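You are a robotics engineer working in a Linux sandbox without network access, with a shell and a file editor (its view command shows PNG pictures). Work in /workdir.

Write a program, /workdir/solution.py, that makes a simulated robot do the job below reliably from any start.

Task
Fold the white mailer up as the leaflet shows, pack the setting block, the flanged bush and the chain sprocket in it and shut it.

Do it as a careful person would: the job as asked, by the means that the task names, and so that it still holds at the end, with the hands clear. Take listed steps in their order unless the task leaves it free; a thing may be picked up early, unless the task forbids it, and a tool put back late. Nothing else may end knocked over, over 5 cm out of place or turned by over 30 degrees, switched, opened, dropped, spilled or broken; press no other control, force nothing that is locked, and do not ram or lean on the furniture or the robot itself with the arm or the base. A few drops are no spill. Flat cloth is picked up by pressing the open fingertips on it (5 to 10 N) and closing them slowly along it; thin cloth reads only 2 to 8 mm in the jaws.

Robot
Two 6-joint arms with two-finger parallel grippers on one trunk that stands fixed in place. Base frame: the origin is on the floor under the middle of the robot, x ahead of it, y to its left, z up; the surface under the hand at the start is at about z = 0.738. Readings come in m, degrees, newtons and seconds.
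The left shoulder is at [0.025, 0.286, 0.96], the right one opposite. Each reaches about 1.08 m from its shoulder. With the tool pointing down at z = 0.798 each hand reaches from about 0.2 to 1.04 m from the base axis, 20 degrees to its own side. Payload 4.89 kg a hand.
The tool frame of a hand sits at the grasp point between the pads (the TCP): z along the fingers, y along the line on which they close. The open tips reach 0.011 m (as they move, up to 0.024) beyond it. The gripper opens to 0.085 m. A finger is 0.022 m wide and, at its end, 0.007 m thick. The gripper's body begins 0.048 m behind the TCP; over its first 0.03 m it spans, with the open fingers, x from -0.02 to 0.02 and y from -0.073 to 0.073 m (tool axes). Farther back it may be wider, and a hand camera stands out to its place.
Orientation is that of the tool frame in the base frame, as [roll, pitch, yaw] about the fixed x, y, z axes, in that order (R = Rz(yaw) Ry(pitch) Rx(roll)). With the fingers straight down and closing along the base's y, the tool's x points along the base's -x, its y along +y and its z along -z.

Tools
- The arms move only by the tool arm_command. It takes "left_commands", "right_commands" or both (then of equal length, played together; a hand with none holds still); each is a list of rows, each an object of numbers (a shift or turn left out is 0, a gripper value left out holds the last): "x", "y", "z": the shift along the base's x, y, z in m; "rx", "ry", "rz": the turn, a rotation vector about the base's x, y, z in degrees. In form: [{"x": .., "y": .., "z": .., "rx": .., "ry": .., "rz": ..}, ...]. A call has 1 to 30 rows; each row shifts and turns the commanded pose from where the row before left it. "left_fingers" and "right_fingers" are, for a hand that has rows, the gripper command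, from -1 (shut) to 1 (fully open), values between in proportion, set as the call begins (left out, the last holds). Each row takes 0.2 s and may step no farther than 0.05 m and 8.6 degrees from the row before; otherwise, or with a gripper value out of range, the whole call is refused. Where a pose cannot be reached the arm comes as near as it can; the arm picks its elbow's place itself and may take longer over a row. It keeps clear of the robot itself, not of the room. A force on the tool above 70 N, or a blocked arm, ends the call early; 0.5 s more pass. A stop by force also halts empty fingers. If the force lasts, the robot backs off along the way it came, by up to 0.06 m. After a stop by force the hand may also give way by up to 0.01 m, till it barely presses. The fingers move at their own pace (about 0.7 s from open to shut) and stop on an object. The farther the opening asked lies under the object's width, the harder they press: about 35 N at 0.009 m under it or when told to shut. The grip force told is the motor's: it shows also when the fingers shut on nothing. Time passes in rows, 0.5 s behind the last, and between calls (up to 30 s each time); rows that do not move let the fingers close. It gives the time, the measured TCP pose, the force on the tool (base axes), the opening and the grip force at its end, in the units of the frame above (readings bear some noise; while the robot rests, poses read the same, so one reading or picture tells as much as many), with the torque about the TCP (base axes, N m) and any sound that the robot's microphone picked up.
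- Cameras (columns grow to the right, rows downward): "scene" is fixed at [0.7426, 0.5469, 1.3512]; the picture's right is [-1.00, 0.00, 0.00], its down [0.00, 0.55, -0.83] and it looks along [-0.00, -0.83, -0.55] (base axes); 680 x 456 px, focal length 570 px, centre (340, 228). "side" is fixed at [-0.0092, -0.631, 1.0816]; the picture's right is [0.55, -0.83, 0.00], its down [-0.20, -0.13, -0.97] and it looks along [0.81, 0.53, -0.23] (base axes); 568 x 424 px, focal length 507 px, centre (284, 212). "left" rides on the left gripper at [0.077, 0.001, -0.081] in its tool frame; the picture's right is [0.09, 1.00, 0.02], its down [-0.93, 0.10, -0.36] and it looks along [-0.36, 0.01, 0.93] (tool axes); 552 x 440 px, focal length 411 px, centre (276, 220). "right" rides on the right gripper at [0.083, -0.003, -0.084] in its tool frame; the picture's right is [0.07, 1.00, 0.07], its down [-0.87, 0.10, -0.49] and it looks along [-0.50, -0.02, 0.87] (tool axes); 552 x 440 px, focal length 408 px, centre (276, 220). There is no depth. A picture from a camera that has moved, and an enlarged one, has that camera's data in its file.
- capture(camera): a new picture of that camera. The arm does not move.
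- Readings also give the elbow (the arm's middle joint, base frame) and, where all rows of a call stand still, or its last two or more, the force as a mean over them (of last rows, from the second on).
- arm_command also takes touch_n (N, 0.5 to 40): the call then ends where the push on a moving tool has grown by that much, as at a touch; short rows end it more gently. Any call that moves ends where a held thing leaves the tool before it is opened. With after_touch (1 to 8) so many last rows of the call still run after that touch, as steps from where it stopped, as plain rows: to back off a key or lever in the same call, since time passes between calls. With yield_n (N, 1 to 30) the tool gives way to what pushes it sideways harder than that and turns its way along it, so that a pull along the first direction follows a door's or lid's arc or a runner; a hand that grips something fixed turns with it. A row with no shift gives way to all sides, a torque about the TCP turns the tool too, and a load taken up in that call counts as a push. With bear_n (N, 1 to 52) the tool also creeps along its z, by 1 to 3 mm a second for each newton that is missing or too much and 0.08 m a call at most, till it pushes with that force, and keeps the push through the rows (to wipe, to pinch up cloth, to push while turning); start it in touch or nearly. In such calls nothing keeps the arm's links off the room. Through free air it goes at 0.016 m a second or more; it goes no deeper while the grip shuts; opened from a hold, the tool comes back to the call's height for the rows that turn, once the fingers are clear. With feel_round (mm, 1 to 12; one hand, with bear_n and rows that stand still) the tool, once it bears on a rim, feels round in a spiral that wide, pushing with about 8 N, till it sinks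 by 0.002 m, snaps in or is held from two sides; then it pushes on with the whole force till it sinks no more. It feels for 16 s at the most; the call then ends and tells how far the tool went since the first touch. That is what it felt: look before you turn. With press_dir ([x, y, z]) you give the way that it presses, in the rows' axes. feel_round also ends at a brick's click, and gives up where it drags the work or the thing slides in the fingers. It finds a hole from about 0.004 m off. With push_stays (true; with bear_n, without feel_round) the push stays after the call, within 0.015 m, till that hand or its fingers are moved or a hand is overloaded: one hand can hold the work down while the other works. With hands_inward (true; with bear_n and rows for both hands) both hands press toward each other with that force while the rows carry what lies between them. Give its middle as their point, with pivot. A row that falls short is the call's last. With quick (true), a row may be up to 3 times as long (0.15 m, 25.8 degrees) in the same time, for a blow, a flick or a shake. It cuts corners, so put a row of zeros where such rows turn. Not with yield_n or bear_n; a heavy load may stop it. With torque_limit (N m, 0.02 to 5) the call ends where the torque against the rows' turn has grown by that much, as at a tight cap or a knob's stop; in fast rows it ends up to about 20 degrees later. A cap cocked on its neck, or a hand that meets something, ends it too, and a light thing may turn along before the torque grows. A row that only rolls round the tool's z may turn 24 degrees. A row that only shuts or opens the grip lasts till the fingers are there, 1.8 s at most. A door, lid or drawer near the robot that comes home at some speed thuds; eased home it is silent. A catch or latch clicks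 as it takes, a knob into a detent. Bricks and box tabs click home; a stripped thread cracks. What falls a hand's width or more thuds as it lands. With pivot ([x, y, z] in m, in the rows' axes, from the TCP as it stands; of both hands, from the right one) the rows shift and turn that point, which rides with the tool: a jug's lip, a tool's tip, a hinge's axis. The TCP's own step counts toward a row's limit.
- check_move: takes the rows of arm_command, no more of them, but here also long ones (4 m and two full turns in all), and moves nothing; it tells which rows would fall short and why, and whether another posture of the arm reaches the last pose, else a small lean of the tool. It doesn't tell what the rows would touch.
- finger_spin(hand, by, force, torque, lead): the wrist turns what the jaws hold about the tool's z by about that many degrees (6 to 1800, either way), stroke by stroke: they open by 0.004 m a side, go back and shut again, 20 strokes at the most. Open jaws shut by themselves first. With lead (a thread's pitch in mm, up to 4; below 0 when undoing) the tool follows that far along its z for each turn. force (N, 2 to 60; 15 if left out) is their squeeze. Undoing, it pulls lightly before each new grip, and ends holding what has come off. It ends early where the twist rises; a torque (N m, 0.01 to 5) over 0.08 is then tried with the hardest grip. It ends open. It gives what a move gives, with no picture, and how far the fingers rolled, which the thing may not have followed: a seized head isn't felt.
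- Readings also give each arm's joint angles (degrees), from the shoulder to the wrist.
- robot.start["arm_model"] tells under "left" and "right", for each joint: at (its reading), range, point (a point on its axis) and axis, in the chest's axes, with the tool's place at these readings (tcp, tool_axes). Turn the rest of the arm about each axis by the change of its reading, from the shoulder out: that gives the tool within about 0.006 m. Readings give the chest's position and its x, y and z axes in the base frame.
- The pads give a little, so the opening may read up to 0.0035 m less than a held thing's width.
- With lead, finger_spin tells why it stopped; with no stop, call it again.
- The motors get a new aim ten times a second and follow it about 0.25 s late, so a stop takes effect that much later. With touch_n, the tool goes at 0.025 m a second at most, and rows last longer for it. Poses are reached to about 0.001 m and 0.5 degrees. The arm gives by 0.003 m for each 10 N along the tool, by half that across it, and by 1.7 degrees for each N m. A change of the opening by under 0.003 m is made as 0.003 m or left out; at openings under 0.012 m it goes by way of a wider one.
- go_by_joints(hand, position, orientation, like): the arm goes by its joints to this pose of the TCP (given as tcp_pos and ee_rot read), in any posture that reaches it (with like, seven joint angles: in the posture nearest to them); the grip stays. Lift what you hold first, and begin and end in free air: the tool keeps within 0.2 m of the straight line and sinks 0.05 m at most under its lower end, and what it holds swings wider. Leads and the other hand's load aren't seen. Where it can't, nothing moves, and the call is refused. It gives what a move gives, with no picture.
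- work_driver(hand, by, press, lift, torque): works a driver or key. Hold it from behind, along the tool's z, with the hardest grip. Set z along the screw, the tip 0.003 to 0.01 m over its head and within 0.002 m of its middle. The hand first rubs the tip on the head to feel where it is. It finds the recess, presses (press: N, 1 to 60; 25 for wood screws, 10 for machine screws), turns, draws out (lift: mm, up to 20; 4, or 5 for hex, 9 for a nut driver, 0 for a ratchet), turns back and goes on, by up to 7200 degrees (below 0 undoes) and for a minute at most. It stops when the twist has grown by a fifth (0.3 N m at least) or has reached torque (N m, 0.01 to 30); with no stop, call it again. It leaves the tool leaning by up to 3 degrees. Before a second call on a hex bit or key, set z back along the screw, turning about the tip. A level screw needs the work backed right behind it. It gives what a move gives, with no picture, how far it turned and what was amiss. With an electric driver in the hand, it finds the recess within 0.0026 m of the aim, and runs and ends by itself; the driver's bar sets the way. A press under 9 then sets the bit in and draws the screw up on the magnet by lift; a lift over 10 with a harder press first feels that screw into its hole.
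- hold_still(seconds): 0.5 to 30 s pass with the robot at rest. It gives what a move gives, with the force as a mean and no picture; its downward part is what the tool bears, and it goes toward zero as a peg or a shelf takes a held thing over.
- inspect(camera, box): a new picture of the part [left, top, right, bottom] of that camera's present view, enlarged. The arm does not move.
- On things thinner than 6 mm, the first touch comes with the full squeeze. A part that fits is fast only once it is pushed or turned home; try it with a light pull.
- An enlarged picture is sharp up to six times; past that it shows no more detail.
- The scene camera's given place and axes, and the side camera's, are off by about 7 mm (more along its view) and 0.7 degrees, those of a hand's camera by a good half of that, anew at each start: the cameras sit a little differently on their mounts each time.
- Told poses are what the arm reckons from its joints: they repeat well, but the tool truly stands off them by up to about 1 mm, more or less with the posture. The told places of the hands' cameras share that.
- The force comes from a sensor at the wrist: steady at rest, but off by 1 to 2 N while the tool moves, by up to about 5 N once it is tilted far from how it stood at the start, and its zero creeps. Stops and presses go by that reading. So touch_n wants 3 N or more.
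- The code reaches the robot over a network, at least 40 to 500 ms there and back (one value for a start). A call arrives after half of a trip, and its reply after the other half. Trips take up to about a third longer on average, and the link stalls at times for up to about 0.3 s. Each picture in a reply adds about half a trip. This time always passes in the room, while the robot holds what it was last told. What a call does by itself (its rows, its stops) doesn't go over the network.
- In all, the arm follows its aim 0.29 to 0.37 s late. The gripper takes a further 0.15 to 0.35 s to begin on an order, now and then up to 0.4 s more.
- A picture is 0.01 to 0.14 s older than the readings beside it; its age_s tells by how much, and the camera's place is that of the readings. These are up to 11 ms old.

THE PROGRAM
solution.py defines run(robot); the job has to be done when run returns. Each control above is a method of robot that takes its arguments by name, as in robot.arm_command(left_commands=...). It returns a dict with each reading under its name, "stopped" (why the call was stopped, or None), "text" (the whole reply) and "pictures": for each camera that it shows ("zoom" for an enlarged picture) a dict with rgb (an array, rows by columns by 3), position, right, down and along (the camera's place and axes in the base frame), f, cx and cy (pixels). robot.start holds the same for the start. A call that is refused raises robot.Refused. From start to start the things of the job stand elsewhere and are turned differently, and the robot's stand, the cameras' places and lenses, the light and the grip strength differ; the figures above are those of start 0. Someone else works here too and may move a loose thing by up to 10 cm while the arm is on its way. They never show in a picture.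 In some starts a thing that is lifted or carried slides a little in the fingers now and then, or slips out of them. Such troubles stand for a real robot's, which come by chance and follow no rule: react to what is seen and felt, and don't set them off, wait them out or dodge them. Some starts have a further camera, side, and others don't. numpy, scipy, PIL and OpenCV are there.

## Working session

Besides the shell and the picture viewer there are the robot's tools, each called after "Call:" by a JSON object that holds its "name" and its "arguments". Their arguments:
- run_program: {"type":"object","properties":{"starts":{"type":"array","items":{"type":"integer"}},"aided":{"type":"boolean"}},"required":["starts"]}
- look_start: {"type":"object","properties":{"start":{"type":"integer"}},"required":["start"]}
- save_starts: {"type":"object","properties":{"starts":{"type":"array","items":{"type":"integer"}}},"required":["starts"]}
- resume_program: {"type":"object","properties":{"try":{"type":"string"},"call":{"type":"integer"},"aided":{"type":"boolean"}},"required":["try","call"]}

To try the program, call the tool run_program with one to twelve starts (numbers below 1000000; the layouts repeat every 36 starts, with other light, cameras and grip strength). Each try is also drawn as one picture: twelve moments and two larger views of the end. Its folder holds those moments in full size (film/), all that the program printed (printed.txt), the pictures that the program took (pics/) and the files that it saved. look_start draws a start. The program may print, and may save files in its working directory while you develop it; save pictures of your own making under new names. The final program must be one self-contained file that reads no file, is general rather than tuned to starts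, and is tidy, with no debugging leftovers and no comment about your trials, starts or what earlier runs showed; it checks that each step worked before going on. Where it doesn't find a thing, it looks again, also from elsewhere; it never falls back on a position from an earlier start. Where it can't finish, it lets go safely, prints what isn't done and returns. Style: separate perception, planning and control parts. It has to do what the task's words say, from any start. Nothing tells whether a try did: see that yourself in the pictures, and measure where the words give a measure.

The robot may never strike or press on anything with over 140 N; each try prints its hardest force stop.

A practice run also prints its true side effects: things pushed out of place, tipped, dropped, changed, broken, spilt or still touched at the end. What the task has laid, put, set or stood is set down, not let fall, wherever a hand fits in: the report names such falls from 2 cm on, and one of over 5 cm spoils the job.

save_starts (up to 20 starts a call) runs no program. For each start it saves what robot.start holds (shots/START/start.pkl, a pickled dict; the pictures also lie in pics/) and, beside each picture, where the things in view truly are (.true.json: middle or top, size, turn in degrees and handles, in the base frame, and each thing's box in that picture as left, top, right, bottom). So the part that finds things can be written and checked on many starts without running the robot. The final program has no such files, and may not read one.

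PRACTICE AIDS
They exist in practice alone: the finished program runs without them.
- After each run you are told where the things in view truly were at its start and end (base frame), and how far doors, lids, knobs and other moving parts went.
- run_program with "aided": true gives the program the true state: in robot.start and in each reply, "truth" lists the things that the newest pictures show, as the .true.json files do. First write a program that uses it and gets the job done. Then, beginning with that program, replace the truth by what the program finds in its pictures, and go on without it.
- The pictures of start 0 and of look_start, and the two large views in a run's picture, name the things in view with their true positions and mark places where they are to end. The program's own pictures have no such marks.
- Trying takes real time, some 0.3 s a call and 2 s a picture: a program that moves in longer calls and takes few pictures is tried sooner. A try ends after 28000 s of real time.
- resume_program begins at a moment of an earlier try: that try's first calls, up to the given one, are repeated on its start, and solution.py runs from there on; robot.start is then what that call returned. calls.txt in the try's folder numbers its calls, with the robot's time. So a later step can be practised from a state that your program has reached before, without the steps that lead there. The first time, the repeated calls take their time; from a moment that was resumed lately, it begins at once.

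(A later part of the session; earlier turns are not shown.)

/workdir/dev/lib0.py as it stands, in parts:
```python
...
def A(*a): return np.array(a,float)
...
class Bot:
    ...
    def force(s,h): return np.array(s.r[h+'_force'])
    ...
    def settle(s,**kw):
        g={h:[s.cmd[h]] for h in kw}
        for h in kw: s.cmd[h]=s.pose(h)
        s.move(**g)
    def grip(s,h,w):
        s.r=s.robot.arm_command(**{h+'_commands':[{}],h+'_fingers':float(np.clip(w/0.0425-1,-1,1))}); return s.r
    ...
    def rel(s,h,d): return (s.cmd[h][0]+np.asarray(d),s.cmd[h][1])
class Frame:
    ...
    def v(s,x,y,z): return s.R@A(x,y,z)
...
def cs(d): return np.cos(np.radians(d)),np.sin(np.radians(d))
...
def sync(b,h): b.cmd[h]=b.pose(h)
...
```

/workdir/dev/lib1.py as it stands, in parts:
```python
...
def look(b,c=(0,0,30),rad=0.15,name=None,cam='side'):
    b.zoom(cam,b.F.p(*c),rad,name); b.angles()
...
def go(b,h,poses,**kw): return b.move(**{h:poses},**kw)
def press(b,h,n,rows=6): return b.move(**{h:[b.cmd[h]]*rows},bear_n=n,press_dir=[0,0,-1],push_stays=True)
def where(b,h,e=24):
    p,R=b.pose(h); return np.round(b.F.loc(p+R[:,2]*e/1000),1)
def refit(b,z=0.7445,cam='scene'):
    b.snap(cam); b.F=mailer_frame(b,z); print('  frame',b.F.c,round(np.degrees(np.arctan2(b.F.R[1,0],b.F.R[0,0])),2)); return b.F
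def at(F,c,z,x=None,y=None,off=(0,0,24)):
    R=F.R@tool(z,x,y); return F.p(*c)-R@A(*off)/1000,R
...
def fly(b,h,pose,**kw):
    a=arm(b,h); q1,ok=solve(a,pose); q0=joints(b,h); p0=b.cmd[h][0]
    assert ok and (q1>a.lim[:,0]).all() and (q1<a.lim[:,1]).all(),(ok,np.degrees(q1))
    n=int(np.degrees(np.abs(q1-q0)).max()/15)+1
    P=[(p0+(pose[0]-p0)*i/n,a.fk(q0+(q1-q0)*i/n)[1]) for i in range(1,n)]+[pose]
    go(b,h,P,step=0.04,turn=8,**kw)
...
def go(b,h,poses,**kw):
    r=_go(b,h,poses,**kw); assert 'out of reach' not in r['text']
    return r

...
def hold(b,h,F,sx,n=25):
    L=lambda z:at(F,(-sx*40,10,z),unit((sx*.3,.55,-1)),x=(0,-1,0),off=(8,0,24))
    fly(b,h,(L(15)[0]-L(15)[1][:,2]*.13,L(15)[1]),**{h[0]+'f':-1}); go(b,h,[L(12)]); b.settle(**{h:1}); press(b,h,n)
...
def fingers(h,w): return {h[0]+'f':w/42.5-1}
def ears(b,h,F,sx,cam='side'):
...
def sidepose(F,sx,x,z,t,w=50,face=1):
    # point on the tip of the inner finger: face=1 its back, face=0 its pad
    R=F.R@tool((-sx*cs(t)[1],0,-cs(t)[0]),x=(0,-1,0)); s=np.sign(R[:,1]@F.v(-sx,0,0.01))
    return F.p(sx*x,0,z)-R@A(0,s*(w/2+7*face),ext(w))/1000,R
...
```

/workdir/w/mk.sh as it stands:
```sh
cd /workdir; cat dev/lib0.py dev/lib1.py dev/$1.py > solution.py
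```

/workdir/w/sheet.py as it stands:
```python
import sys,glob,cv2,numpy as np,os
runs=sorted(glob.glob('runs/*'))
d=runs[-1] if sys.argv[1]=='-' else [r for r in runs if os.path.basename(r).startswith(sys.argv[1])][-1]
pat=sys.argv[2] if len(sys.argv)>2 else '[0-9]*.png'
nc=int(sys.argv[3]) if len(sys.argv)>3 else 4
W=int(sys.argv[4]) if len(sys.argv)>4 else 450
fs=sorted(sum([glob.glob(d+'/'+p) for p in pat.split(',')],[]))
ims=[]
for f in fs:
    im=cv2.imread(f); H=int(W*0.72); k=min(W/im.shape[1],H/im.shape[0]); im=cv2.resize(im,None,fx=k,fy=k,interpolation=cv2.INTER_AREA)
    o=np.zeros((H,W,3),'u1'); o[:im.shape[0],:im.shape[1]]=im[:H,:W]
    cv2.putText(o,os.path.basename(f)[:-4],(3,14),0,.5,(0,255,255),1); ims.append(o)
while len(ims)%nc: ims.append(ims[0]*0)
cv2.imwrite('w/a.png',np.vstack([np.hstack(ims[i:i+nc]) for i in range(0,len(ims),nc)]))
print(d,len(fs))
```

```bash
cd /workdir && sed -n 100,122p runs/013_start28/solution.py | cut -c1-200; cut -c1-150 runs/013_start28/printed.txt; sed -n 108,120p runs/014_start28/solution.py | cut -c1-200; cut -c1-150 runs/014_start28/printed.txt; tail -22 runs/023_start28/printed.txt | cut -c1-150
```

```text
    look=lambda n=None:(b.zoom('side',F.p(0,-50,20),0.1,n),b.angles())
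    b.grip('right',0.06); look('a')
    b.move(right=[b.rel('right',F.v(0,-0.01,0.08))]); look()
    robot.hold_still(seconds=20); look('a')
    c2,s2=cs(12)
    v=lambda y,z:F.tip((45,y,z),(-s2,0,-c2),x=(1,0,0))
    b.move(right=[v(-125,110),v(-115,22)],rf=-1); b.settle(right=1)
    def at(a):
        c,s=cs(a); r=38
        y=-51.5-r*c-1.5*s; z=1.5+r*s-1.5*c
        return v(y-7,z+2.3)
    b.move(right=[v(-105,22),v(-75,28),at(90)],step=0.008)
    for a,dw in ((90,0),(90,20),(110,0),(130,0),(130,0),(130,20),(150,0),(170,0),(178,0),(178,20)):
        b.move(right=[at(x) for x in range(90,a,10)]+[at(a)]*5)
        if dw: robot.hold_still(seconds=dw)
        look()
        b.move(right=[at(x) for x in range(a,89,-10)]+[v(-75,28),v(-115,22)]+[v(-115,22)]*4)
        print('  after',a,dw); look('r%d'%a)
        b.move(right=[v(-75,28),at(90)],step=0.01)
    b.move(right=[v(-75,28),v(-115,22)])
    robot.hold_still(seconds=30); look('a')
  ANG fw=86 ([0.673, -0.062, 0.746], -99.0, 0)
t 36.6  | l: e [ 0.6  0.7 -0.5] F [-0.2 -2.3 -0.9] | r: e [ 0.  -0.2  0.1] F [-1.5  2.7 12.2]
t 37.9  | l: e [ 0.6  0.7 -0.3] F [ 0.1 -2.9 -0.9] | r: e [ 0.1 -0.2  0.1] F [-0.3  3.  12.6]
t 38.8  | l: e [-0.6 -0.   0. ] F [-0.6 -2.6 -0.7] | r: e [ 0.1 -0.2  0.1] F [ 0.2  3.5 11.9]
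t 41.0  | l: e [-0.7  0.3 -8.1] F [  0.5 -10.9  24.1] | r: e [ 0.1 -0.4  0. ] F [-1.3  4.3 11.1]
  ANG fw=50 ([0.672, -0.062, 0.746], -99.0, 0)
t 45.8  | l: e [-0.7  0.4 -8.1] F [ -0.2 -10.3  23.9] | r: e [-1.1 -0.4 -7. ] F [-0.4 -0.4 -0.4]
  ANG fw=50 ([0.672, -0.062, 0.746], -99.0, 0)
  ANG fw=50 ([0.672, -0.062, 0.746], -99.0, 0)
t 68.4  | l: e [-0.8  0.8 -8.2] F [-0.1 -8.9 26.6] | r: e [-0.5 -0.7 -7.2] F [-0.7 -0.3  0.6]
t 69.3  | l: e [-0.8  0.8 -8.2] F [-0.2 -8.  25.5] | r: e [ 0.2 -0.6  0.7] F [-0.3 -0.2 -0.1]
t 71.8  | l: e [-0.7  1.5 -8.4] F [ 0.4 -5.9 24.9] | r: e [ 0.2 -0.6 -0.4] F [ 0.2 -2.9 -1.7]
t 73.4  | l: e [-0.7  1.5 -8.4] F [ 0.2 -5.7 25.2] | r: e [ 0.1 -0.4  0. ] F [ 0.4 -2.5 -1.3]
  ANG fw=91 ([0.675, -0.063, 0.746], -97.0, 0)
t 75.8  | l: e [-0.7  1.6 -8.4] F [ 0.3 -5.3 25.2] | r: e [-0.4 -0.3  0.5] F [0.2 0.6 0.2]
  after 90 0
  ANG fw=52 ([0.675, -0.063, 0.746], -97.0, 0)
t 78.1  | l: e [-0.7  1.6 -8.4] F [ 0.6 -5.7 25.4] | r: e [ 0.1 -1.   0. ] F [ 0.  -2.2 -1.7]
t 79.8  | l: e [-0.7  1.7 -8.4] F [ 0.7 -5.3 25.1] | r: e [ 0.1 -1.1  0.1] F [ 0.2 -2.  -1.5]
  ANG fw=89 ([0.675, -0.063, 0.746], -97.0, 0)
t 102.7  | l: e [-0.8  1.9 -8.4] F [ 0.3 -4.4 24.7] | r: e [ 0.3 -0.4  0.6] F [-0.5  0.4  0.1]
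  after 90 20
  ANG fw=52 ([0.676, -0.063, 0.746], -97.0, 0)
t 105.0  | l: e [-0.9  2.  -8.4] F [ 0.5 -4.2 24.9] | r: e [ 0.7 -1.1  0. ] F [-0.2 -2.3 -1.3]
t 107.1  | l: e [-0.9  2.  -8.4] F [ 0.6 -4.  25.1] | r: e [-0.2 -1.2  1.5] F [-0.5 -2.5  1.5]
  ANG fw=104 ([0.676, -0.063, 0.746], -97.0, 0)
t 109.8  | l: e [-0.9  2.  -8.4] F [-0.2 -4.  25. ] | r: e [ 0.1 -0.5  0.5] F [-0.3  0.8  0.5]
  after 110 0
  ANG fw=57 ([0.676, -0.063, 0.746], -97.0, 0)
t 112.2  | l: e [-0.9  2.  -8.4] F [ 0.3 -4.4 25. ] | r: e [ 0.6 -1.4  0. ] F [ 0.1 -1.9 -1.2]
t 114.7  | l: e [-0.9  2.  -8.4] F [ 0.4 -4.  24.9] | r: e [-0.  -0.8  1.6] F [-1.4 -1.9  3.1]
  ANG fw=121 ([0.676, -0.063, 0.746], -97.0, 0)
t 117.8  | l: e [-0.9  2.2 -8.4] F [ 0.5 -3.7 25.3] | r: e [ 0.7 -0.8  1. ] F [-0.3  0.8  0.1]
  after 130 0
  ANG fw=64 ([0.676, -0.063, 0.746], -97.0, 0)
t 120.2  | l: e [-0.9  2.2 -8.4] F [ 0.7 -3.8 24.8] | r: e [ 0.1 -1.2  0.3] F [ 0.2 -1.2 -1. ]
t 122.7  | l: e [-0.9  2.2 -8.4] F [ 0.5 -3.7 24.9] | r: e [ 0.4 -1.   1.3] F [-0.7 -2.1  2.6]
  ANG fw=121 ([0.676, -0.063, 0.746], -97.0, 0)
t 125.8  | l: e [-0.9  2.2 -8.4] F [ 0.2 -4.3 24.9] | r: e [ 0.6 -0.9  0.2] F [ 0.2  0.2 -0.2]
  after 130 0
  ANG fw=68 ([0.676, -0.063, 0.746], -97.0, 0)
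t 128.1  | l: e [-0.9  2.2 -8.4] F [ 0.2 -4.1 24.9] | r: e [ 0.9 -1.1  0.3] F [-0.4 -1.1 -1.3]
t 130.6  | l: e [-0.9  2.2 -8.4] F [ 0.4 -3.7 24.7] | r: e [ 0.4 -1.1  1.2] F [-0.4 -2.2  3. ]
  ANG fw=120 ([0.676, -0.063, 0.746], -97.0, 0)
t 154.3  | l: e [-0.9  2.2 -8.4] F [ 0.4 -3.6 24.9] | r: e [ 0.8 -1.3  0.2] F [-0.4  0.8  0.5]
  after 130 20
  ANG fw=71 ([0.676, -0.063, 0.746], -97.0, 0)
t 156.7  | l: e [-0.9  2.2 -8.4] F [ 0.5 -3.9 24.4] | r: e [ 1.  -1.   0.3] F [-0.3 -1.1  0.4]
t 159.5  | l: e [-0.9  2.2 -8.3] F [ 0.8 -3.2 24.6] | r: e [ 0.3 -1.8  2.8] F [-1.4 -3.6  5.6]
  ANG fw=136 lfe=-4 rfe=-4 ([0.676, -0.063, 0.746], -97.0, 0)
t 163.1  | l: e [-0.9  2.3 -8.4] F [ 0.2 -4.1 24.8] | r: e [ 0.6 -1.5  0.9] F [-0.   0.7  0.7]
  after 150 0
  ANG fw=76 lfe=-1 rfe=-1 ([0.676, -0.063, 0.746], -97.0, 0)
t 165.5  | l: e [-0.9  2.3 -8.4] F [ 0.2 -3.7 24.7] | r: e [ 0.5 -1.4  0.2] F [ 0.2 -0.9  0. ]
t 168.7  | l: e [-1.   2.2 -8.3] F [ 0.2 -2.7 23.8] | r: e [ 0.3 -1.4  8.6] F [-0.3 -5.8 19.9]
  ANG fw=149 lfe=-34 rfe=-34 ([0.676, -0.063, 0.746], -97.0, 0)
t 172.7  | l: e [-0.9  2.3 -8.4] F [-0.2 -5.5 25.3] | r: e [ 0.9 -1.3  0.2] F [-0.1  0.8  0.5]
  after 170 0
  ANG fw=83 lfe=-17 rfe=-17 ([0.676, -0.063, 0.746], -97.0, 0)
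t 175.0  | l: e [-0.9  2.3 -8.4] F [-0.4 -5.6 25.2] | r: e [ 1.2 -1.7 -0.2] F [-0.5 -0.6  0. ]
t 178.5  | l: e [-0.9  2.3 -8.3] F [ 0.1 -4.3 24.6] | r: e [ 0.3 -0.3  8.5] F [-1.7 -2.1 18.8]
  ANG fw=159 lfe=-72 rfe=-72 ([0.676, -0.063, 0.746], -97.0, 0)
t 182.5  | l: e [-0.9  2.4 -8.4] F [-0.3 -4.9 25.2] | r: e [ 0.9 -1.6  0.1] F [-0.2  0.6  0.2]
  after 178 0
  ANG fw=89 lfe=-35 rfe=-35 ([0.676, -0.063, 0.746], -97.0, 0)
t 184.9  | l: e [-0.9  2.4 -8.4] F [-0.  -5.2 25.4] | r: e [ 0.9 -2.   0.7] F [0.  0.  0.1]
t 188.3  | l: e [-0.9  2.4 -8.3] F [ 0.1 -4.1 24.7] | r: e [ 0.5 -1.2  8.1] F [-0.1 -2.7 18. ]
  ANG fw=160 lfe=-75 rfe=-75 ([0.676, -0.063, 0.746], -97.0, 0)
t 212.8  | l: e [-0.9  2.5 -8.4] F [-0.1 -4.9 25.1] | r: e [ 0.9 -2.6 -0.1] F [-0.4  0.5  0.3]
  after 178 20
  ANG fw=96 lfe=-43 rfe=-43 ([0.676, -0.063, 0.746], -97.0, 0)
t 215.2  | l: e [-0.9  2.5 -8.4] F [-0.1 -4.7 24.8] | r: e [ 0.4 -2.   0.2] F [0.1 0.3 0.3]
t 216.5  | l: e [-0.9  2.5 -8.4] F [-0.1 -4.3 24.8] | r: e [ 1.2 -2.6  0.4] F [-0.5  0.7  0.3]
  ANG fw=96 lfe=-43 rfe=-43 ([0.676, -0.063, 0.746], -97.0, 0)
    p0=b.cmd['right']
    z=F.R.T@p0[1][:,2]; a0=np.degrees(np.arctan2(-z[2],z[1])); print('a0',a0)
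    at=lambda a:about(F,p0,(0,-51.5,1.5),(-1,0,0),a-a0)
    path=lambda a,c:[at(x) for x in np.linspace(a,c,int(abs(c-a)/7)+2)[1:]]
    cur=a0
    for a,dw in ((110,0),(125,0),(135,0),(140,0),(140,30),(140,30),(120,0),(100,0),(90,0),(85,0),(80,0),(140,0),(90,0),(85,0)):
        go(b,'right',path(cur,a)+[at(a)]*2); cur=a
        if dw: b.r=robot.hold_still(seconds=dw)
        print(a,'T',torque(b,'right')); look(b,(0,-20,30),0.15,'a%d'%a if a in(140,80) else None)
    b.grip('right',0.04)
    go(b,'right',[b.rel('right',A(0,0,0.06))]); look(b,name='end')
  frame [ 0.6728 -0.062   0.7445] -98.74
[ 35.7 -54.2  31.9] [[ 1.   -0.    0.  ]
 [-0.   -1.    0.02]
 [ 0.   -0.02 -1.  ]]
a0 89.1001102505324
t 34.8  | l: e [0.  0.  0.1] F [-0.2  0.7  0. ] | r: e [ 0.1 -1.5 -1.1] F [ 0.  -1.5 12.3]
110 T [ 0.193 -0.203  0.16 ]
  ANG fw=111 ([0.668, -0.061, 0.746], -99.0, 0)
t 36.7  | l: e [0.1 0.1 0. ] F [-0.2  0.3  0.8] | r: e [ 0.2 -2.2 -1.8] F [-1.1 -1.2  9.5]
125 T [ 0.176 -0.226  0.29 ]
  ANG fw=126 ([0.668, -0.062, 0.746], -99.0, 0)
t 38.2  | l: e [0.1 0.1 0. ] F [-0.3 -0.   0.2] | r: e [ 0.4 -1.9 -2.3] F [-0.2 -1.6  7.9]
135 T [ 0.217 -0.159  0.39 ]
  ANG fw=136 lfe=-2 rfe=-2 ([0.669, -0.062, 0.746], -99.0, 0)
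t 39.6  | l: e [0.1 0.  0. ] F [-0.7  0.3 -0.3] | r: e [ 0.3 -2.3 -2. ] F [-0.8 -2.2  8.8]
140 T [ 0.242 -0.195  0.34 ]
  ANG fw=140 lfe=-7 rfe=-7 ([0.669, -0.062, 0.746], -99.0, 0)
t 40.9  | l: e [0.1 0.  0. ] F [-0.6  0.3 -0.6] | r: e [ 0.2 -2.2 -2.2] F [-1.1 -1.9  8.5]
140 T [ 0.233 -0.136  0.24 ]
  ANG fw=141 lfe=-9 rfe=-9 ([0.669, -0.062, 0.746], -99.0, 0)
t 72.9  | l: e [0.1 0.  0. ] F [-0.6  0.7 -0.1] | r: e [ 0.2 -2.2 -2.4] F [-0.9 -1.8  7.7]
140 T [ 0.299 -0.167  0.3  ]
  ANG fw=141 lfe=-9 rfe=-9 ([0.669, -0.062, 0.746], -99.0, 0)
t 105.2  | l: e [ 0.  -0.1  0. ] F [-0.7  0.4 -0.3] | r: e [ 0.3 -1.1 -2.2] F [0.1 0.  9.5]
120 T [ 0.06  -0.062  0.12 ]
  ANG fw=122 lfe=-1 rfe=-1 ([0.669, -0.061, 0.746], -99.0, 0)
t 106.9  | l: e [ 0.  -0.1  0.1] F [0.1 0.  0.2] | r: e [ 0.2 -1.  -1. ] F [ 0.6  0.3 13.4]
100 T [-0.076 -0.032  0.1  ]
  ANG fw=101 lfe=-1 rfe=-1 ([0.668, -0.061, 0.746], -99.0, 0)
t 108.5  | l: e [ 0.1 -0.1  0.1] F [-0.   0.1  0.2] | r: e [ 0.1 -1.3 -0.4] F [ 1.6  0.3 13.4]
90 T [-0.002  0.01   0.12 ]
  ANG fw=91 lfe=-1 rfe=-1 ([0.668, -0.061, 0.746], -99.0, 0)
t 109.9  | l: e [0.1 0.  0.1] F [-0.6  0.7 -0.4] | r: e [ 0.2 -1.5 -0.2] F [ 1.7  0.9 13.8]
85 T [ 0.052 -0.012  0.08 ]
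  ANG fw=86 lfe=-1 rfe=-1 ([0.668, -0.061, 0.746], -99.0, 0)
t 111.2  | l: e [ 0.  -0.2  0.1] F [-0.5  0.1 -0.3] | r: e [ 0.1 -2.  -0. ] F [-0.1  0.2 14. ]
80 T [0.002 0.051 0.08 ]
  ANG fw=80 lfe=-1 rfe=-1 ([0.668, -0.061, 0.746], -99.0, 0)
t 114.2  | l: e [-0.1  0.1  0. ] F [-1.6  0.4  0.4] | r: e [ 0.1 -1.6 -2.2] F [-1.8 -2.3 10.1]
140 T [ 0.155 -0.219  0.35 ]
  ANG fw=140 lfe=-7 rfe=-7 ([0.67, -0.061, 0.746], -99.0, 0)
t 117.0  | l: e [ 0.1 -0.1  0.1] F [-0.4 -0.4  0.4] | r: e [ 0.3 -0.8 -0.6] F [ 2.8  0.9 13.8]
90 T [0.071 0.132 0.11 ]
  ANG fw=90 lfe=-1 rfe=-1 ([0.669, -0.061, 0.746], -99.0, 0)
t 118.3  | l: e [ 0.  -0.1  0.1] F [-0.5 -0.1  0.4] | r: e [ 0.3 -0.8 -0.2] F [ 0.8  0.3 14.1]
85 T [ 0.059 -0.122  0.07 ]
  ANG fw=85 lfe=-1 rfe=-1 ([0.669, -0.061, 0.746], -99.0, 0)
t 121.2  | l: e [-0.   0.3 -0.2] F [-0.2  0.1 -0.1] | r: e [-0.3 -1.3 -6.8] F [-0.4  0.3 -0.1]
  ANG fw=84 lfe=-1 rfe=-1 ([0.669, -0.061, 0.746], -99.0, 0)
travel 45.6 [-11.2, 20.6, 0.0, 136.8, 67.4, -25.0, 90.0]
[1.9, 49.9, 0.0, 122.4, 82.2, -38.1, 90.0]
   l: e [ 0.  -0.1 -0.5] F [5.4 0.3 1.4] |  (0.643, -0.029, 171.0, 0)
   l: e [ 0.3 -0.7  0.2] F [ 2.7 -0.1  2.4] | fw=43 (0.643, -0.029, 171.0, 1)
   l: e [ 0.3 -0.8  0.9] F [ 0.6 -0.7  3.5] | fw=89 (0.643, -0.029, 171.0, 0)
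   l: e [-0.2 -0.5  0.4] F [0.4 0.3 3.7] | fw=125 (0.644, -0.029, 171.0, 0)
   l: e [ 0.2 -1.1  3.4] F [ 2.9 -2.8 11.1] | bw=1 fw=137 lfe=-1 rfe=-1 row=-2 (0.644, -0.028, 171.0, 1)
[46.2, 60.4, 0.0, 67.1, -24.4, -149.8, -0.9]
travel 133.5 [-1.9, -3.8, 0.0, 115.0, 110.9, 89.9, -1.9]
   l: e [ 0.1 -0.1  0.1] F [ 1.  -0.1  0.1] |  (0.643, -0.028, 171.0, 0)
  frame [ 0.6434 -0.028   0.7445] 171.0
travel 138.8 [13.0, 13.5, 0.0, 151.0, 74.6, -81.9, 90.0]
[15.5, 49.3, 0.0, 134.2, 93.5, -84.4, 89.9]
   r: e [0.8 0.2 0. ] F [-4.9 -2.8  1.4] | fw=82 row=-2 (0.643, -0.028, 171.0, 1)
   r: e [0.9 0.6 0.4] F [-4.4 -0.4  2.6] | bw=36 fw=82 l=5 rbe=3 rlw=3 row=-2 (0.643, -0.023, 173.0, 3)
   r: e [1.1 0.2 1.4] F [-2.5 -0.7  3.7] | bw=86 fw=82 l=4 rbe=3 rlw=3 row=-1 (0.643, -0.022, 173.0, 0)
   r: e [ 1.4 -0.6  2.3] F [-1.8 -3.7  7.6] | bw=123 fw=82 l=2 rbe=2 rlw=2 row=-1 (0.643, -0.025, 172.0, 0)
   r: e [1.6 0.6 3.6] F [-1.1  0.6 10.5] | bw=136 fw=80 l=5 rbe=-1 rfe=-2 rlw=1 row=-2 (0.644, -0.027, 171.0, 1)
[47.6, 62.9, 0.0, 66.6, -23.7, -160.3, 7.3]
travel 227.6 [-1.9, -4.1, 0.0, 115.3, 111.3, 89.8, -1.6]
   r: e [ 0.3 -0.1  0. ] F [ 0.  -0.9  0.6] | bw=81 fw=80 lbe=-1 l=-1 rbe=-1 rfe=-2 rlw=-1 row=-2 (0.646, -0.031, 170.0, 0)
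  frame [ 0.6459 -0.0314  0.7445] 169.99
```

```bash
cd /workdir && cat > dev/e10.py <<'EOF'
def run(robot):
    b=Bot(robot)
    F=refit(b,cam='side')
    h='right'; sx=1
    P=lambda z,x=81:at(F,(x,0,z),(0,0,-1),x=(0,-1,0))
    for w in (26,0):
        go(b,h,[P(30)]*5,**fingers(h,w)); look(b,(70,0,30),0.08,'p%d'%w); print(b.r['right_gripper_width'],b.r['right_grip_force'])
    for n in (20,20,30,30,40,40):
        sync(b,h); go(b,h,[b.cmd[h]]*15,bear_n=n,push_stays=True); look(b,(70,0,30),0.08,'n%d'%n); print(b.r['right_gripper_width'],b.r['right_grip_force'],where(b,h))
        if where(b,h)[2]<12: break
    sync(b,h); b.grip(h,.03); go(b,h,[b.rel(h,A(0,0,.1))]);look(b,(70,0,30),0.08,'up')
EOF
sh w/mk.sh e10
```

```text
(no output)
```

Call:
{"name": "resume_program", "arguments": {"try": "027_start28", "call": 134, "aided": true}}

```text
start 28: the program ran to its end; ended at 338 s after 21 calls; force stops 0; side effects: spares box is still touched; picture: runs/030_start28/film.png
truly, at the start (base frame, m): white mailer middle [0.739, -0.076, 0.746], turned -87.0 degrees; setting block middle [0.897, 0.148, 0.754], turned -17.0 degrees; white mailer inside top [0.743, -0.076, 0.747], turned -87.0 degrees; flanged bush middle [0.927, -0.371, 0.754], turned -156.0 degrees; chain sprocket middle [0.758, 0.278, 0.755], turned 176.0 degrees; white mailer right inner wall middle [0.747, -0.238, 0.746], turned to 0.0 degrees (shut 90.0, open 0.0); white mailer right front ear middle [0.67, -0.182, 0.746], turned to -0.0 degrees (shut 90.0, open 0.0); white mailer right wall top middle [0.746, -0.211, 0.746], turned to -0.0 degrees (shut 90.0, open 0.0); white mailer right outer wall middle [0.744, -0.184, 0.746], turned to -0.0 degrees (shut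 90.0, open 0.0); white mailer left front ear middle [0.659, 0.022, 0.746], turned to -0.0 degrees (shut 90.0, open 0.0); white mailer left inner wall middle [0.73, 0.087, 0.746], turned to 0.0 degrees (shut 90.0, open 0.0); white mailer left wall top middle [0.731, 0.06, 0.746], turned to -0.0 degrees (shut 90.0, open 0.0); white mailer right back ear middle [0.819, -0.174, 0.746], turned to 0.0 degrees (shut 90.0, open 0.0); white mailer left outer wall middle [0.733, 0.032, 0.746], turned to -0.0 degrees (shut 90.0, open 0.0); white mailer front wall middle [0.663, -0.08, 0.746], turned to 0.0 degrees (shut 90.0, open 0.0); white mailer left back ear middle [0.808, 0.03, 0.746], turned to 0.0 degrees (shut 90.0, open 0.0)
truly, at the end (base frame, m): white mailer middle [0.61, -0.076, 0.746], turned -99.0 degrees; setting block middle [0.897, 0.148, 0.754], turned -17.0 degrees; white mailer inside top [0.614, -0.077, 0.747], turned -99.0 degrees; flanged bush middle [0.927, -0.371, 0.754], turned -156.0 degrees; chain sprocket middle [0.758, 0.278, 0.755], turned 176.0 degrees; white mailer left outer wall middle [0.627, 0.03, 0.746], turned to 0.6 degrees (shut 90.0, open 0.0); white mailer back wall middle [0.665, -0.085, 0.77], turned to 80.7 degrees (shut 90.0, open 0.0); white mailer left back ear middle [0.681, 0.016, 0.769], turned to -1.2 degrees (shut 90.0, open 0.0); white mailer front wall middle [0.555, -0.068, 0.77], turned to 80.8 degrees (shut 90.0, open 0.0); white mailer right inner wall middle [0.596, -0.166, 0.801], turned to 70.6 degrees (shut 90.0, open 0.0); white mailer right lid wing middle [0.663, -0.175, 0.845], turned to -0.9 degrees (shut 90.0, open 0.0); white mailer left front ear middle [0.571, 0.033, 0.769], turned to -1.2 degrees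 (shut 90.0, open 0.0); white mailer left wall top middle [0.631, 0.058, 0.747], turned to 0.1 degrees (shut 90.0, open 0.0); white mailer right wall top middle [0.592, -0.188, 0.789], turned to 35.0 degrees (shut 90.0, open 0.0); white mailer left lid wing middle [0.691, 0.001, 0.845], turned to 0.1 degrees (shut 90.0, open 0.0); white mailer lid middle [0.677, -0.087, 0.844], turned to -0.6 degrees (shut 90.0, open 0.0)
truly, parts that move: white mailer right inner wall turns from 90 (shut) to 0 (open) degrees: 0 at the start, 0 to 122.6 on the way, 70.6 at the end; white mailer right front ear turns from 90 (shut) to 0 (open) degrees: -0 at the start, -0 to 97.4 on the way, 89.3 at the end; white mailer right wall top turns from 90 (shut) to 0 (open) degrees: -0 at the start, -0 to 62.6 on the way, 35 at the end; white mailer right outer wall turns from 90 (shut) to 0 (open) degrees: -0 at the start, -0 to 91.7 on the way, 89.1 at the end; white mailer left front ear turns from 90 (shut) to 0 (open) degrees: -0 at the start, -1.2 to -0 on the way, -1.2 at the end; white mailer left inner wall turns from 90 (shut) to 0 (open) degrees: 0 at the start, 0 to 0 on the way, 0 at the end; white mailer left wall top turns from 90 (shut) to 0 (open) degrees: -0 at the start, -0 to 0.1 on the way, 0.1 at the end; white mailer right back ear turns from 90 (shut) to 0 (open) degrees: 0 at the start, 0 to 97.5 on the way, 89.3 at the end
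  frame [ 0.6094 -0.0726  0.7445] -99.37
   r: e [-0.1 -0.1 -1.7] F [-3.   0.   0.4] | bw=77 fw=78 lbe=-1 lfe=-1 low=1 rbe=89 rfe=89 riw=97 rlw=-1 row=88 rwt=57 (0.609, -0.075, -99.0, 0)
0.0268 1.9
   r: e [ 1.4  0.1 -1.6] F [ 2.6 -0.7  2.3] | bw=78 fw=79 lbe=-1 lfe=-1 low=1 rbe=90 rfe=90 riw=123 rlw=-1 row=91 rwt=56 (0.61, -0.075, -99.0, 0)
0.0091 31.9
   r: e [ 0.   0.  -0.2] F [ 6.7 -5.1 20.4] | bw=80 fw=80 lbe=-1 lfe=-1 low=1 rbe=90 rfe=90 riw=121 rlw=-1 row=90 rwt=58 (0.61, -0.075, -99.0, 0)
0.0091 31.8 [82.6 -0.1 28.2]
   r: e [-0.1  0.1 -0.2] F [ 7.  -5.2 24.2] | bw=80 fw=80 lbe=-1 lfe=-1 low=1 rbe=90 rfe=90 riw=120 rlw=-1 row=90 rwt=59 (0.61, -0.075, -99.0, 0)
0.0091 32.5 [82.5  0.1 28. ]
   r: e [-0.   0.1 -0.1] F [ 7.4 -6.1 27.4] | bw=80 fw=80 lbe=-1 lfe=-1 low=1 rbe=90 rfe=90 riw=119 rlw=-1 row=90 rwt=60 (0.61, -0.075, -99.0, 0)
0.0091 31.8 [82.5  0.2 27.9]
   r: e [-0.2  0.2  0. ] F [ 5.1 -6.9 28. ] | bw=80 fw=80 lbe=-1 lfe=-1 low=1 rbe=90 rfe=90 riw=119 rlw=-1 row=90 rwt=60 (0.61, -0.075, -99.0, 0)
0.0091 31.4 [82.2  0.3 27.9]
   r: e [-0.   0.2 -0.2] F [ 6.7 -9.5 40.6] | bw=81 fw=81 lbe=-1 lfe=-1 low=1 rbe=90 rfe=90 riw=118 rlw=-1 row=90 rwt=62 (0.61, -0.075, -99.0, 0)
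0.0091 31.4 [82.2  0.5 27.7]
   r: e [-0.1  0.1 -0.2] F [ 4.9 -5.5 38.9] | bw=81 fw=81 lbe=-1 lfe=-1 low=1 rbe=90 rfe=90 riw=117 rlw=-1 row=90 rwt=63 (0.61, -0.075, -99.0, 0)
0.0091 31.2 [82.   0.6 27.5]
   r: e [  0.2  -1.4 -17.1] F [-0.5  0.2 -0.4] | bw=81 fw=81 lbe=-1 lfe=-1 riw=71 rlw=-1 rwt=35 (0.61, -0.076, -99.0, 0)
```

```bash
cd /workdir && cat >> dev/lib1.py <<'EOF'
def leave(b,h,d=.13):
    sync(b,h); P=b.cmd[h]; go(b,h,[(P[0]+A(0,0,.015),P[1]),(P[0]+A(0,0,.015)-P[1][:,2]*d,P[1])])
def sidewall(b,h,F,sx,cam='side'):
    def S(x,z,t,y=0,**k):
        P=sidepose(F,sx,x,z,t,**k); return P[0]+F.v(0,y/1000,0),P[1]
    go(b,h,[b.rel(h,F.v(sx*.07,0,.04))]); fly(b,h,S(215,40,55,-42,w=0),**fingers(h,0)); go(b,h,[S(205,-12,55,-42,w=0),S(174,-12,55,-42,w=0)]); print(b.r[h+'_joint angles'])
    def up(a,w=0): c,s=cs(a); return S(83+89*c+1.5*s,1.5+89*s-1.5*c,np.interp(a,[35,90],[55,35]),np.interp(a,[25,60],[-42,-42]),w=w)
    go(b,h,[up(a) for a in range(0,91,10)]); look(b,(sx*100,0,50),0.13,'u90',cam)
    go(b,h,[S(135,88,35,-42,w=0)]); go(b,h,[S(165,82,35)]*4,**fingers(h,50)); look(b,(sx*100,0,50),0.13,'open',cam)
    def roll(p):
        c,s=cs(p); c2,s2=cs(p/2)
        return S(83-6*s2-33*s+1.5*c,51.5+6*c2+33*c+1.5*s,np.interp(p,[0,100],[35,0]),face=np.interp(p,[70,110],[1,0]))
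    for a0,a1 in ((0,90),(90,150)):
        go(b,h,[roll(a) for a in np.linspace(a0,a1,10)]); look(b,(sx*70,0,50),0.11,'r%d'%a1,cam)
EOF
cat > dev/e10.py <<'EOF'
def run(robot):
    b=Bot(robot)
    F=refit(b,cam='side')
    h='right'; sx=1
    P=lambda z,x=80:at(F,(x,0,z),(0,0,-1),x=(0,-1,0))
    for w in (26,5):
        go(b,h,[P(30)]*5,**fingers(h,w))
    sync(b,h); go(b,h,[b.cmd[h]]*8,bear_n=10,push_stays=True); look(b,(70,0,30),0.08,'n')
    leave(b,'left'); F=refit(b,cam='side')
    ears(b,'left',F,-1)
    print(where(b,h),b.force(h))
    sync(b,h); go(b,h,[b.cmd[h]]*8,bear_n=15,push_stays=True); look(b,(70,0,30),0.08,'n')
    sync(b,h); b.grip(h,.03); go(b,h,[b.rel(h,A(0,0,.1))]);look(b,(70,0,30),0.08,'up')
EOF
sh w/mk.sh e10
```

```text
(no output)
```

Call:
{"name": "resume_program", "arguments": {"try": "027_start28", "call": 134, "aided": true}}

```text
start 28: the program ran to its end; ended at 355 s after 34 calls; force stops 0; side effects: spares box on the floor; picture: runs/031_start28/film.png
truly, at the start (base frame, m): white mailer middle [0.739, -0.076, 0.746], turned -87.0 degrees; setting block middle [0.897, 0.148, 0.754], turned -17.0 degrees; white mailer inside top [0.743, -0.076, 0.747], turned -87.0 degrees; flanged bush middle [0.927, -0.371, 0.754], turned -156.0 degrees; chain sprocket middle [0.758, 0.278, 0.755], turned 176.0 degrees; white mailer right inner wall middle [0.747, -0.238, 0.746], turned to 0.0 degrees (shut 90.0, open 0.0); white mailer right front ear middle [0.67, -0.182, 0.746], turned to -0.0 degrees (shut 90.0, open 0.0); white mailer right wall top middle [0.746, -0.211, 0.746], turned to -0.0 degrees (shut 90.0, open 0.0); white mailer right outer wall middle [0.744, -0.184, 0.746], turned to -0.0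 degrees (shut 90.0, open 0.0); white mailer left front ear middle [0.659, 0.022, 0.746], turned to -0.0 degrees (shut 90.0, open 0.0); white mailer left inner wall middle [0.73, 0.087, 0.746], turned to 0.0 degrees (shut 90.0, open 0.0); white mailer left wall top middle [0.731, 0.06, 0.746], turned to -0.0 degrees (shut 90.0, open 0.0); white mailer right back ear middle [0.819, -0.174, 0.746], turned to 0.0 degrees (shut 90.0, open 0.0); white mailer left outer wall middle [0.733, 0.032, 0.746], turned to -0.0 degrees (shut 90.0, open 0.0); white mailer front wall middle [0.663, -0.08, 0.746], turned to 0.0 degrees (shut 90.0, open 0.0); white mailer left back ear middle [0.808, 0.03, 0.746], turned to 0.0 degrees (shut 90.0, open 0.0)
truly, at the end (base frame, m): white mailer middle [0.545, -0.097, 0.782], turned -69.0 degrees; setting block middle [0.897, 0.148, 0.754], turned -17.0 degrees; white mailer inside top [0.549, -0.096, 0.781], turned -69.0 degrees; flanged bush middle [0.927, -0.371, 0.754], turned -156.0 degrees; chain sprocket middle [0.758, 0.278, 0.755], turned 176.0 degrees; white mailer right wall top middle [0.603, -0.162, 0.861], turned to 36.1 degrees (shut 90.0, open 0.0); white mailer right inner wall middle [0.6, -0.138, 0.855], turned to 75.8 degrees (shut 90.0, open 0.0); white mailer right front ear middle [0.558, -0.149, 0.857], turned to 86.1 degrees (shut 90.0, open 0.0); white mailer right outer wall middle [0.587, -0.165, 0.84], turned to 58.6 degrees (shut 90.0, open 0.0); white mailer right back ear middle [0.612, -0.151, 0.816], turned to 85.5 degrees (shut 90.0, open 0.0); white mailer left lid wing middle [0.621, 0.03, 0.765], turned to 1.4 degrees (shut 90.0, open 0.0); white mailer right lid wing middle [0.679, -0.119, 0.845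], turned to -0.9 degrees (shut 90.0, open 0.0); white mailer tuck flap middle [0.696, -0.007, 0.842], turned to 0.0 degrees (shut 90.0, open 0.0); white mailer front wall middle [0.514, -0.082, 0.832], turned to 80.9 degrees (shut 90.0, open 0.0); white mailer lid middle [0.65, -0.045, 0.804], turned to -0.6 degrees (shut 90.0, open 0.0); white mailer back wall middle [0.602, -0.085, 0.764], turned to 80.5 degrees (shut 90.0, open 0.0)
truly, parts that move: white mailer right inner wall turns from 90 (shut) to 0 (open) degrees: 0 at the start, 0 to 121.8 on the way, 75.8 at the end; white mailer right front ear turns from 90 (shut) to 0 (open) degrees: -0 at the start, -0 to 97.4 on the way, 86.1 at the end; white mailer right wall top turns from 90 (shut) to 0 (open) degrees: -0 at the start, -0 to 61.9 on the way, 36.1 at the end; white mailer right outer wall turns from 90 (shut) to 0 (open) degrees: -0 at the start, -0 to 91.7 on the way, 58.6 at the end; white mailer left front ear turns from 90 (shut) to 0 (open) degrees: -0 at the start, -1.2 to 172 on the way, 99.5 at the end; white mailer left inner wall turns from 90 (shut) to 0 (open) degrees: 0 at the start, 0 to 0.2 on the way, 0.2 at the end; white mailer left wall top turns from 90 (shut) to 0 (open) degrees: -0 at the start, -0 to 0.1 on the way, 0.1 at the end; white mailer right back ear turns from 90 (shut) to 0 (open) degrees: 0 at the start, 0 to 97.5 on the way, 85.5 at the end
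  frame [ 0.6094 -0.0726  0.7445] -99.37
   r: e [ 0.5 -0.  -0.3] F [ 4.9 -1.4  9.8] | bw=79 fw=79 lbe=-1 lfe=-1 low=1 rbe=90 rfe=90 riw=122 rlw=-1 row=90 rwt=54 (0.609, -0.075, -99.0, 0)
  frame [ 0.6099 -0.074   0.7445] -99.3
[-3.8, 29.3, 0.0, 119.6, 127.6, 32.6, -114.8]
   l: e [-0.3  1.   0.1] F [-0.4 -3.4 -2. ] | bw=80 fw=80 lfe=132 low=1 rbe=90 rfe=90 riw=119 rlw=-1 row=90 rwt=61 (0.61, -0.073, -99.0, 0)
   l: e [-0.4 -0.3 -0.5] F [-1.3 -6.1 -0.3] | bw=80 fw=81 lfe=172 low=1 rbe=90 rfe=90 riw=119 rlw=-1 row=90 rwt=61 (0.614, -0.074, -101.0, 0)
   l: e [-0.5  0.1 -0.6] F [-0.1 -3.3 -1.3] | fw=81 lfe=100 low=1 rbe=90 rfe=90 riw=119 rlw=-1 row=90 rwt=61 (0.612, -0.073, -100.0, 0)
   l: e [-0.  -0.  -0.4] F [-1.  -4.1 -1.4] | bw=81 lbe=136 low=1 rbe=90 rfe=90 riw=118 rlw=-1 row=90 rwt=61 (0.61, -0.073, -99.0, 0)
   l: e [-0.5 -0.1  0.2] F [-1.8 -2.  -1.3] | bw=84 lbe=168 low=1 rbe=90 rfe=90 riw=118 rlw=-1 row=90 rwt=62 (0.608, -0.073, -98.0, 0)
   l: e [-0.  -0.2  0.1] F [ 0.2 -2.9 -0.8] | lbe=97 low=1 rbe=90 rfe=90 riw=118 rlw=-1 row=90 rwt=62 (0.609, -0.073, -99.0, 0)
[79.  -0.4 26.8] [-0.3 -0.3 10.7]
   r: e [-0.1 -0.  -0.1] F [ 1.6 -0.9 13.5] | lbe=97 low=1 rbe=90 rfe=90 riw=118 rlw=-1 row=90 rwt=62 (0.609, -0.073, -99.0, 0)
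   r: e [ 0.9 -1.2 -6. ] F [-0.2  0.3  0.2] | bw=81 fw=81 llw=1 rbe=86 rfe=86 riw=78 rlw=-1 row=62 rwt=37 (0.546, -0.096, -71.0, 52)
```

```bash
cd /workdir && python3 w/sheet.py 031 '0[2578]_*.png' 2 600
```

```text
runs/031_start28 4
```

View /workdir/w/a.png

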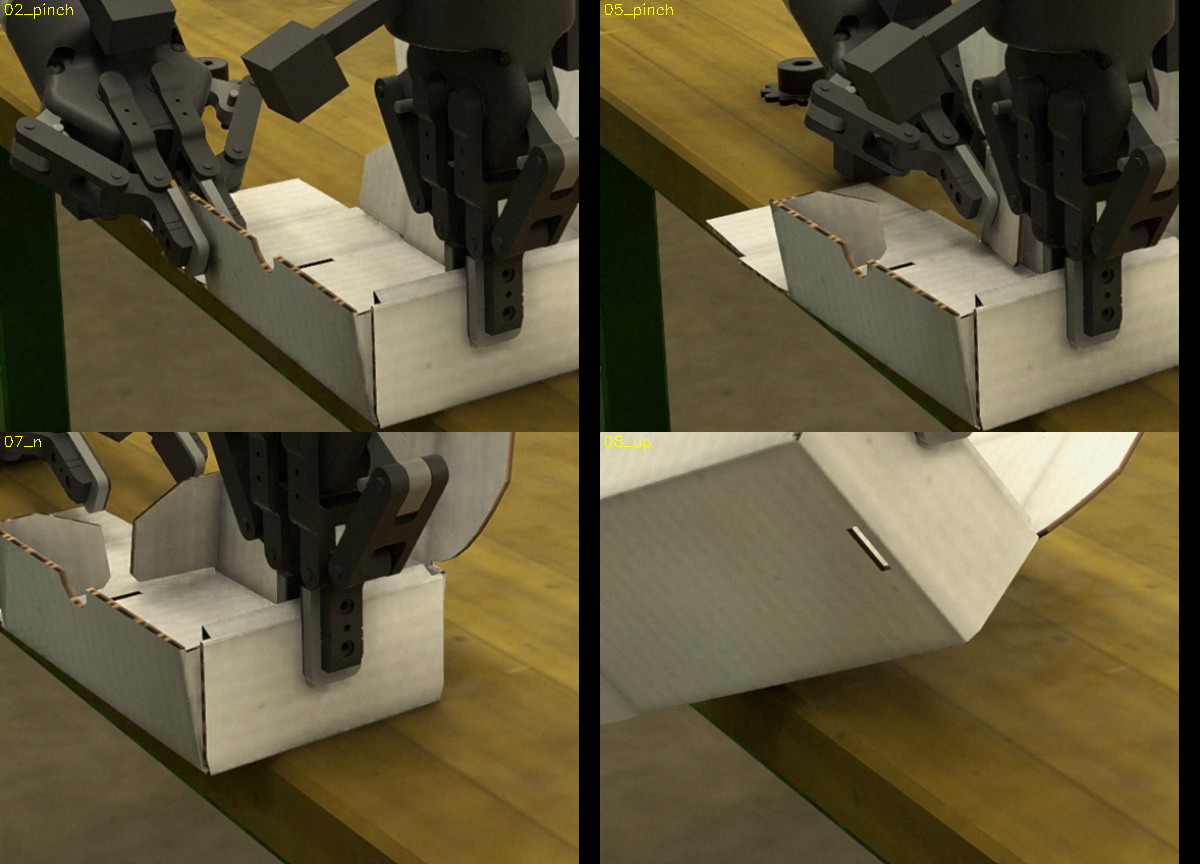

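```bash
cd /workdir && sed -n 77,92p runs/027_start28/calls.txt | tr '\n' ';' && cat >> dev/lib1.py <<'EOF'
def earhold(b,h,F,sx,n=12,cam='side'):
    c,s=cs(35); P=lambda z,x=80:at(F,(sx*x,0,z),(0,s,-c),x=(0,-1,0),off=(0,0,5.5))
    go(b,h,[b.rel(h,A(0,0,.07))]); fly(b,h,P(100,77),**fingers(h,36)); print(b.r[h+'_joint angles']); go(b,h,[P(37,77),P(37)]); b.settle(**{h:1}); b.grip(h,0); look(b,(sx*70,0,30),0.1,'eh',cam)
    press(b,h,n,10); look(b,(sx*70,0,30),0.1,'eh2',cam); print(where(b,h,5.5))
def click(b,h,F,sx,cam='side'):
    P=lambda z,x=80:at(F,(sx*x,0,z),(0,0,-1),x=(0,-1,0))
    for w in (26,5):
        go(b,h,[P(30)]*5,**fingers(h,w)); look(b,(sx*70,0,30),0.08,'p',cam)
    sync(b,h); go(b,h,[b.cmd[h]]*8,bear_n=10,push_stays=True); look(b,(sx*70,0,30),0.08,'n',cam)
EOF
cat > dev/e11.py <<'EOF'
def run(robot):
    b=Bot(robot)
    go(b,'left',[b.rel('left',A(0,.25,0))])
    F=refit(b,cam='side')
    hold(b,'right',F,-1)
    F=refit(b,cam='scene')
    ears(b,'left',F,-1,'scene')
    earhold(b,'left',F,-1)
    leave(b,'right'); F=refit(b,cam='side'); look(b,name='h')
    ears(b,'right',F,1)
    sidewall(b,'right',F,1)
    click(b,'right',F,1)
    h='right'; sync(b,h); b.grip(h,.05); look(b,(70,0,30),0.08,'up')
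EOF
sh w/mk.sh e11
```

```text
77 228.9 s capture;78 231.4 s arm_command;79 233.1 s arm_command;80 234.5 s arm_command;81 239.0 s arm_command;82 239.9 s arm_command;83 241.1 s arm_command;84 242.8 s arm_command;85 242.8 s capture;86 246.3 s arm_command;87 248.0 s arm_command;88 248.9 s arm_command;89 250.7 s arm_command;90 250.8 s capture;91 254.8 s arm_command;92 257.1 s arm_command;
```

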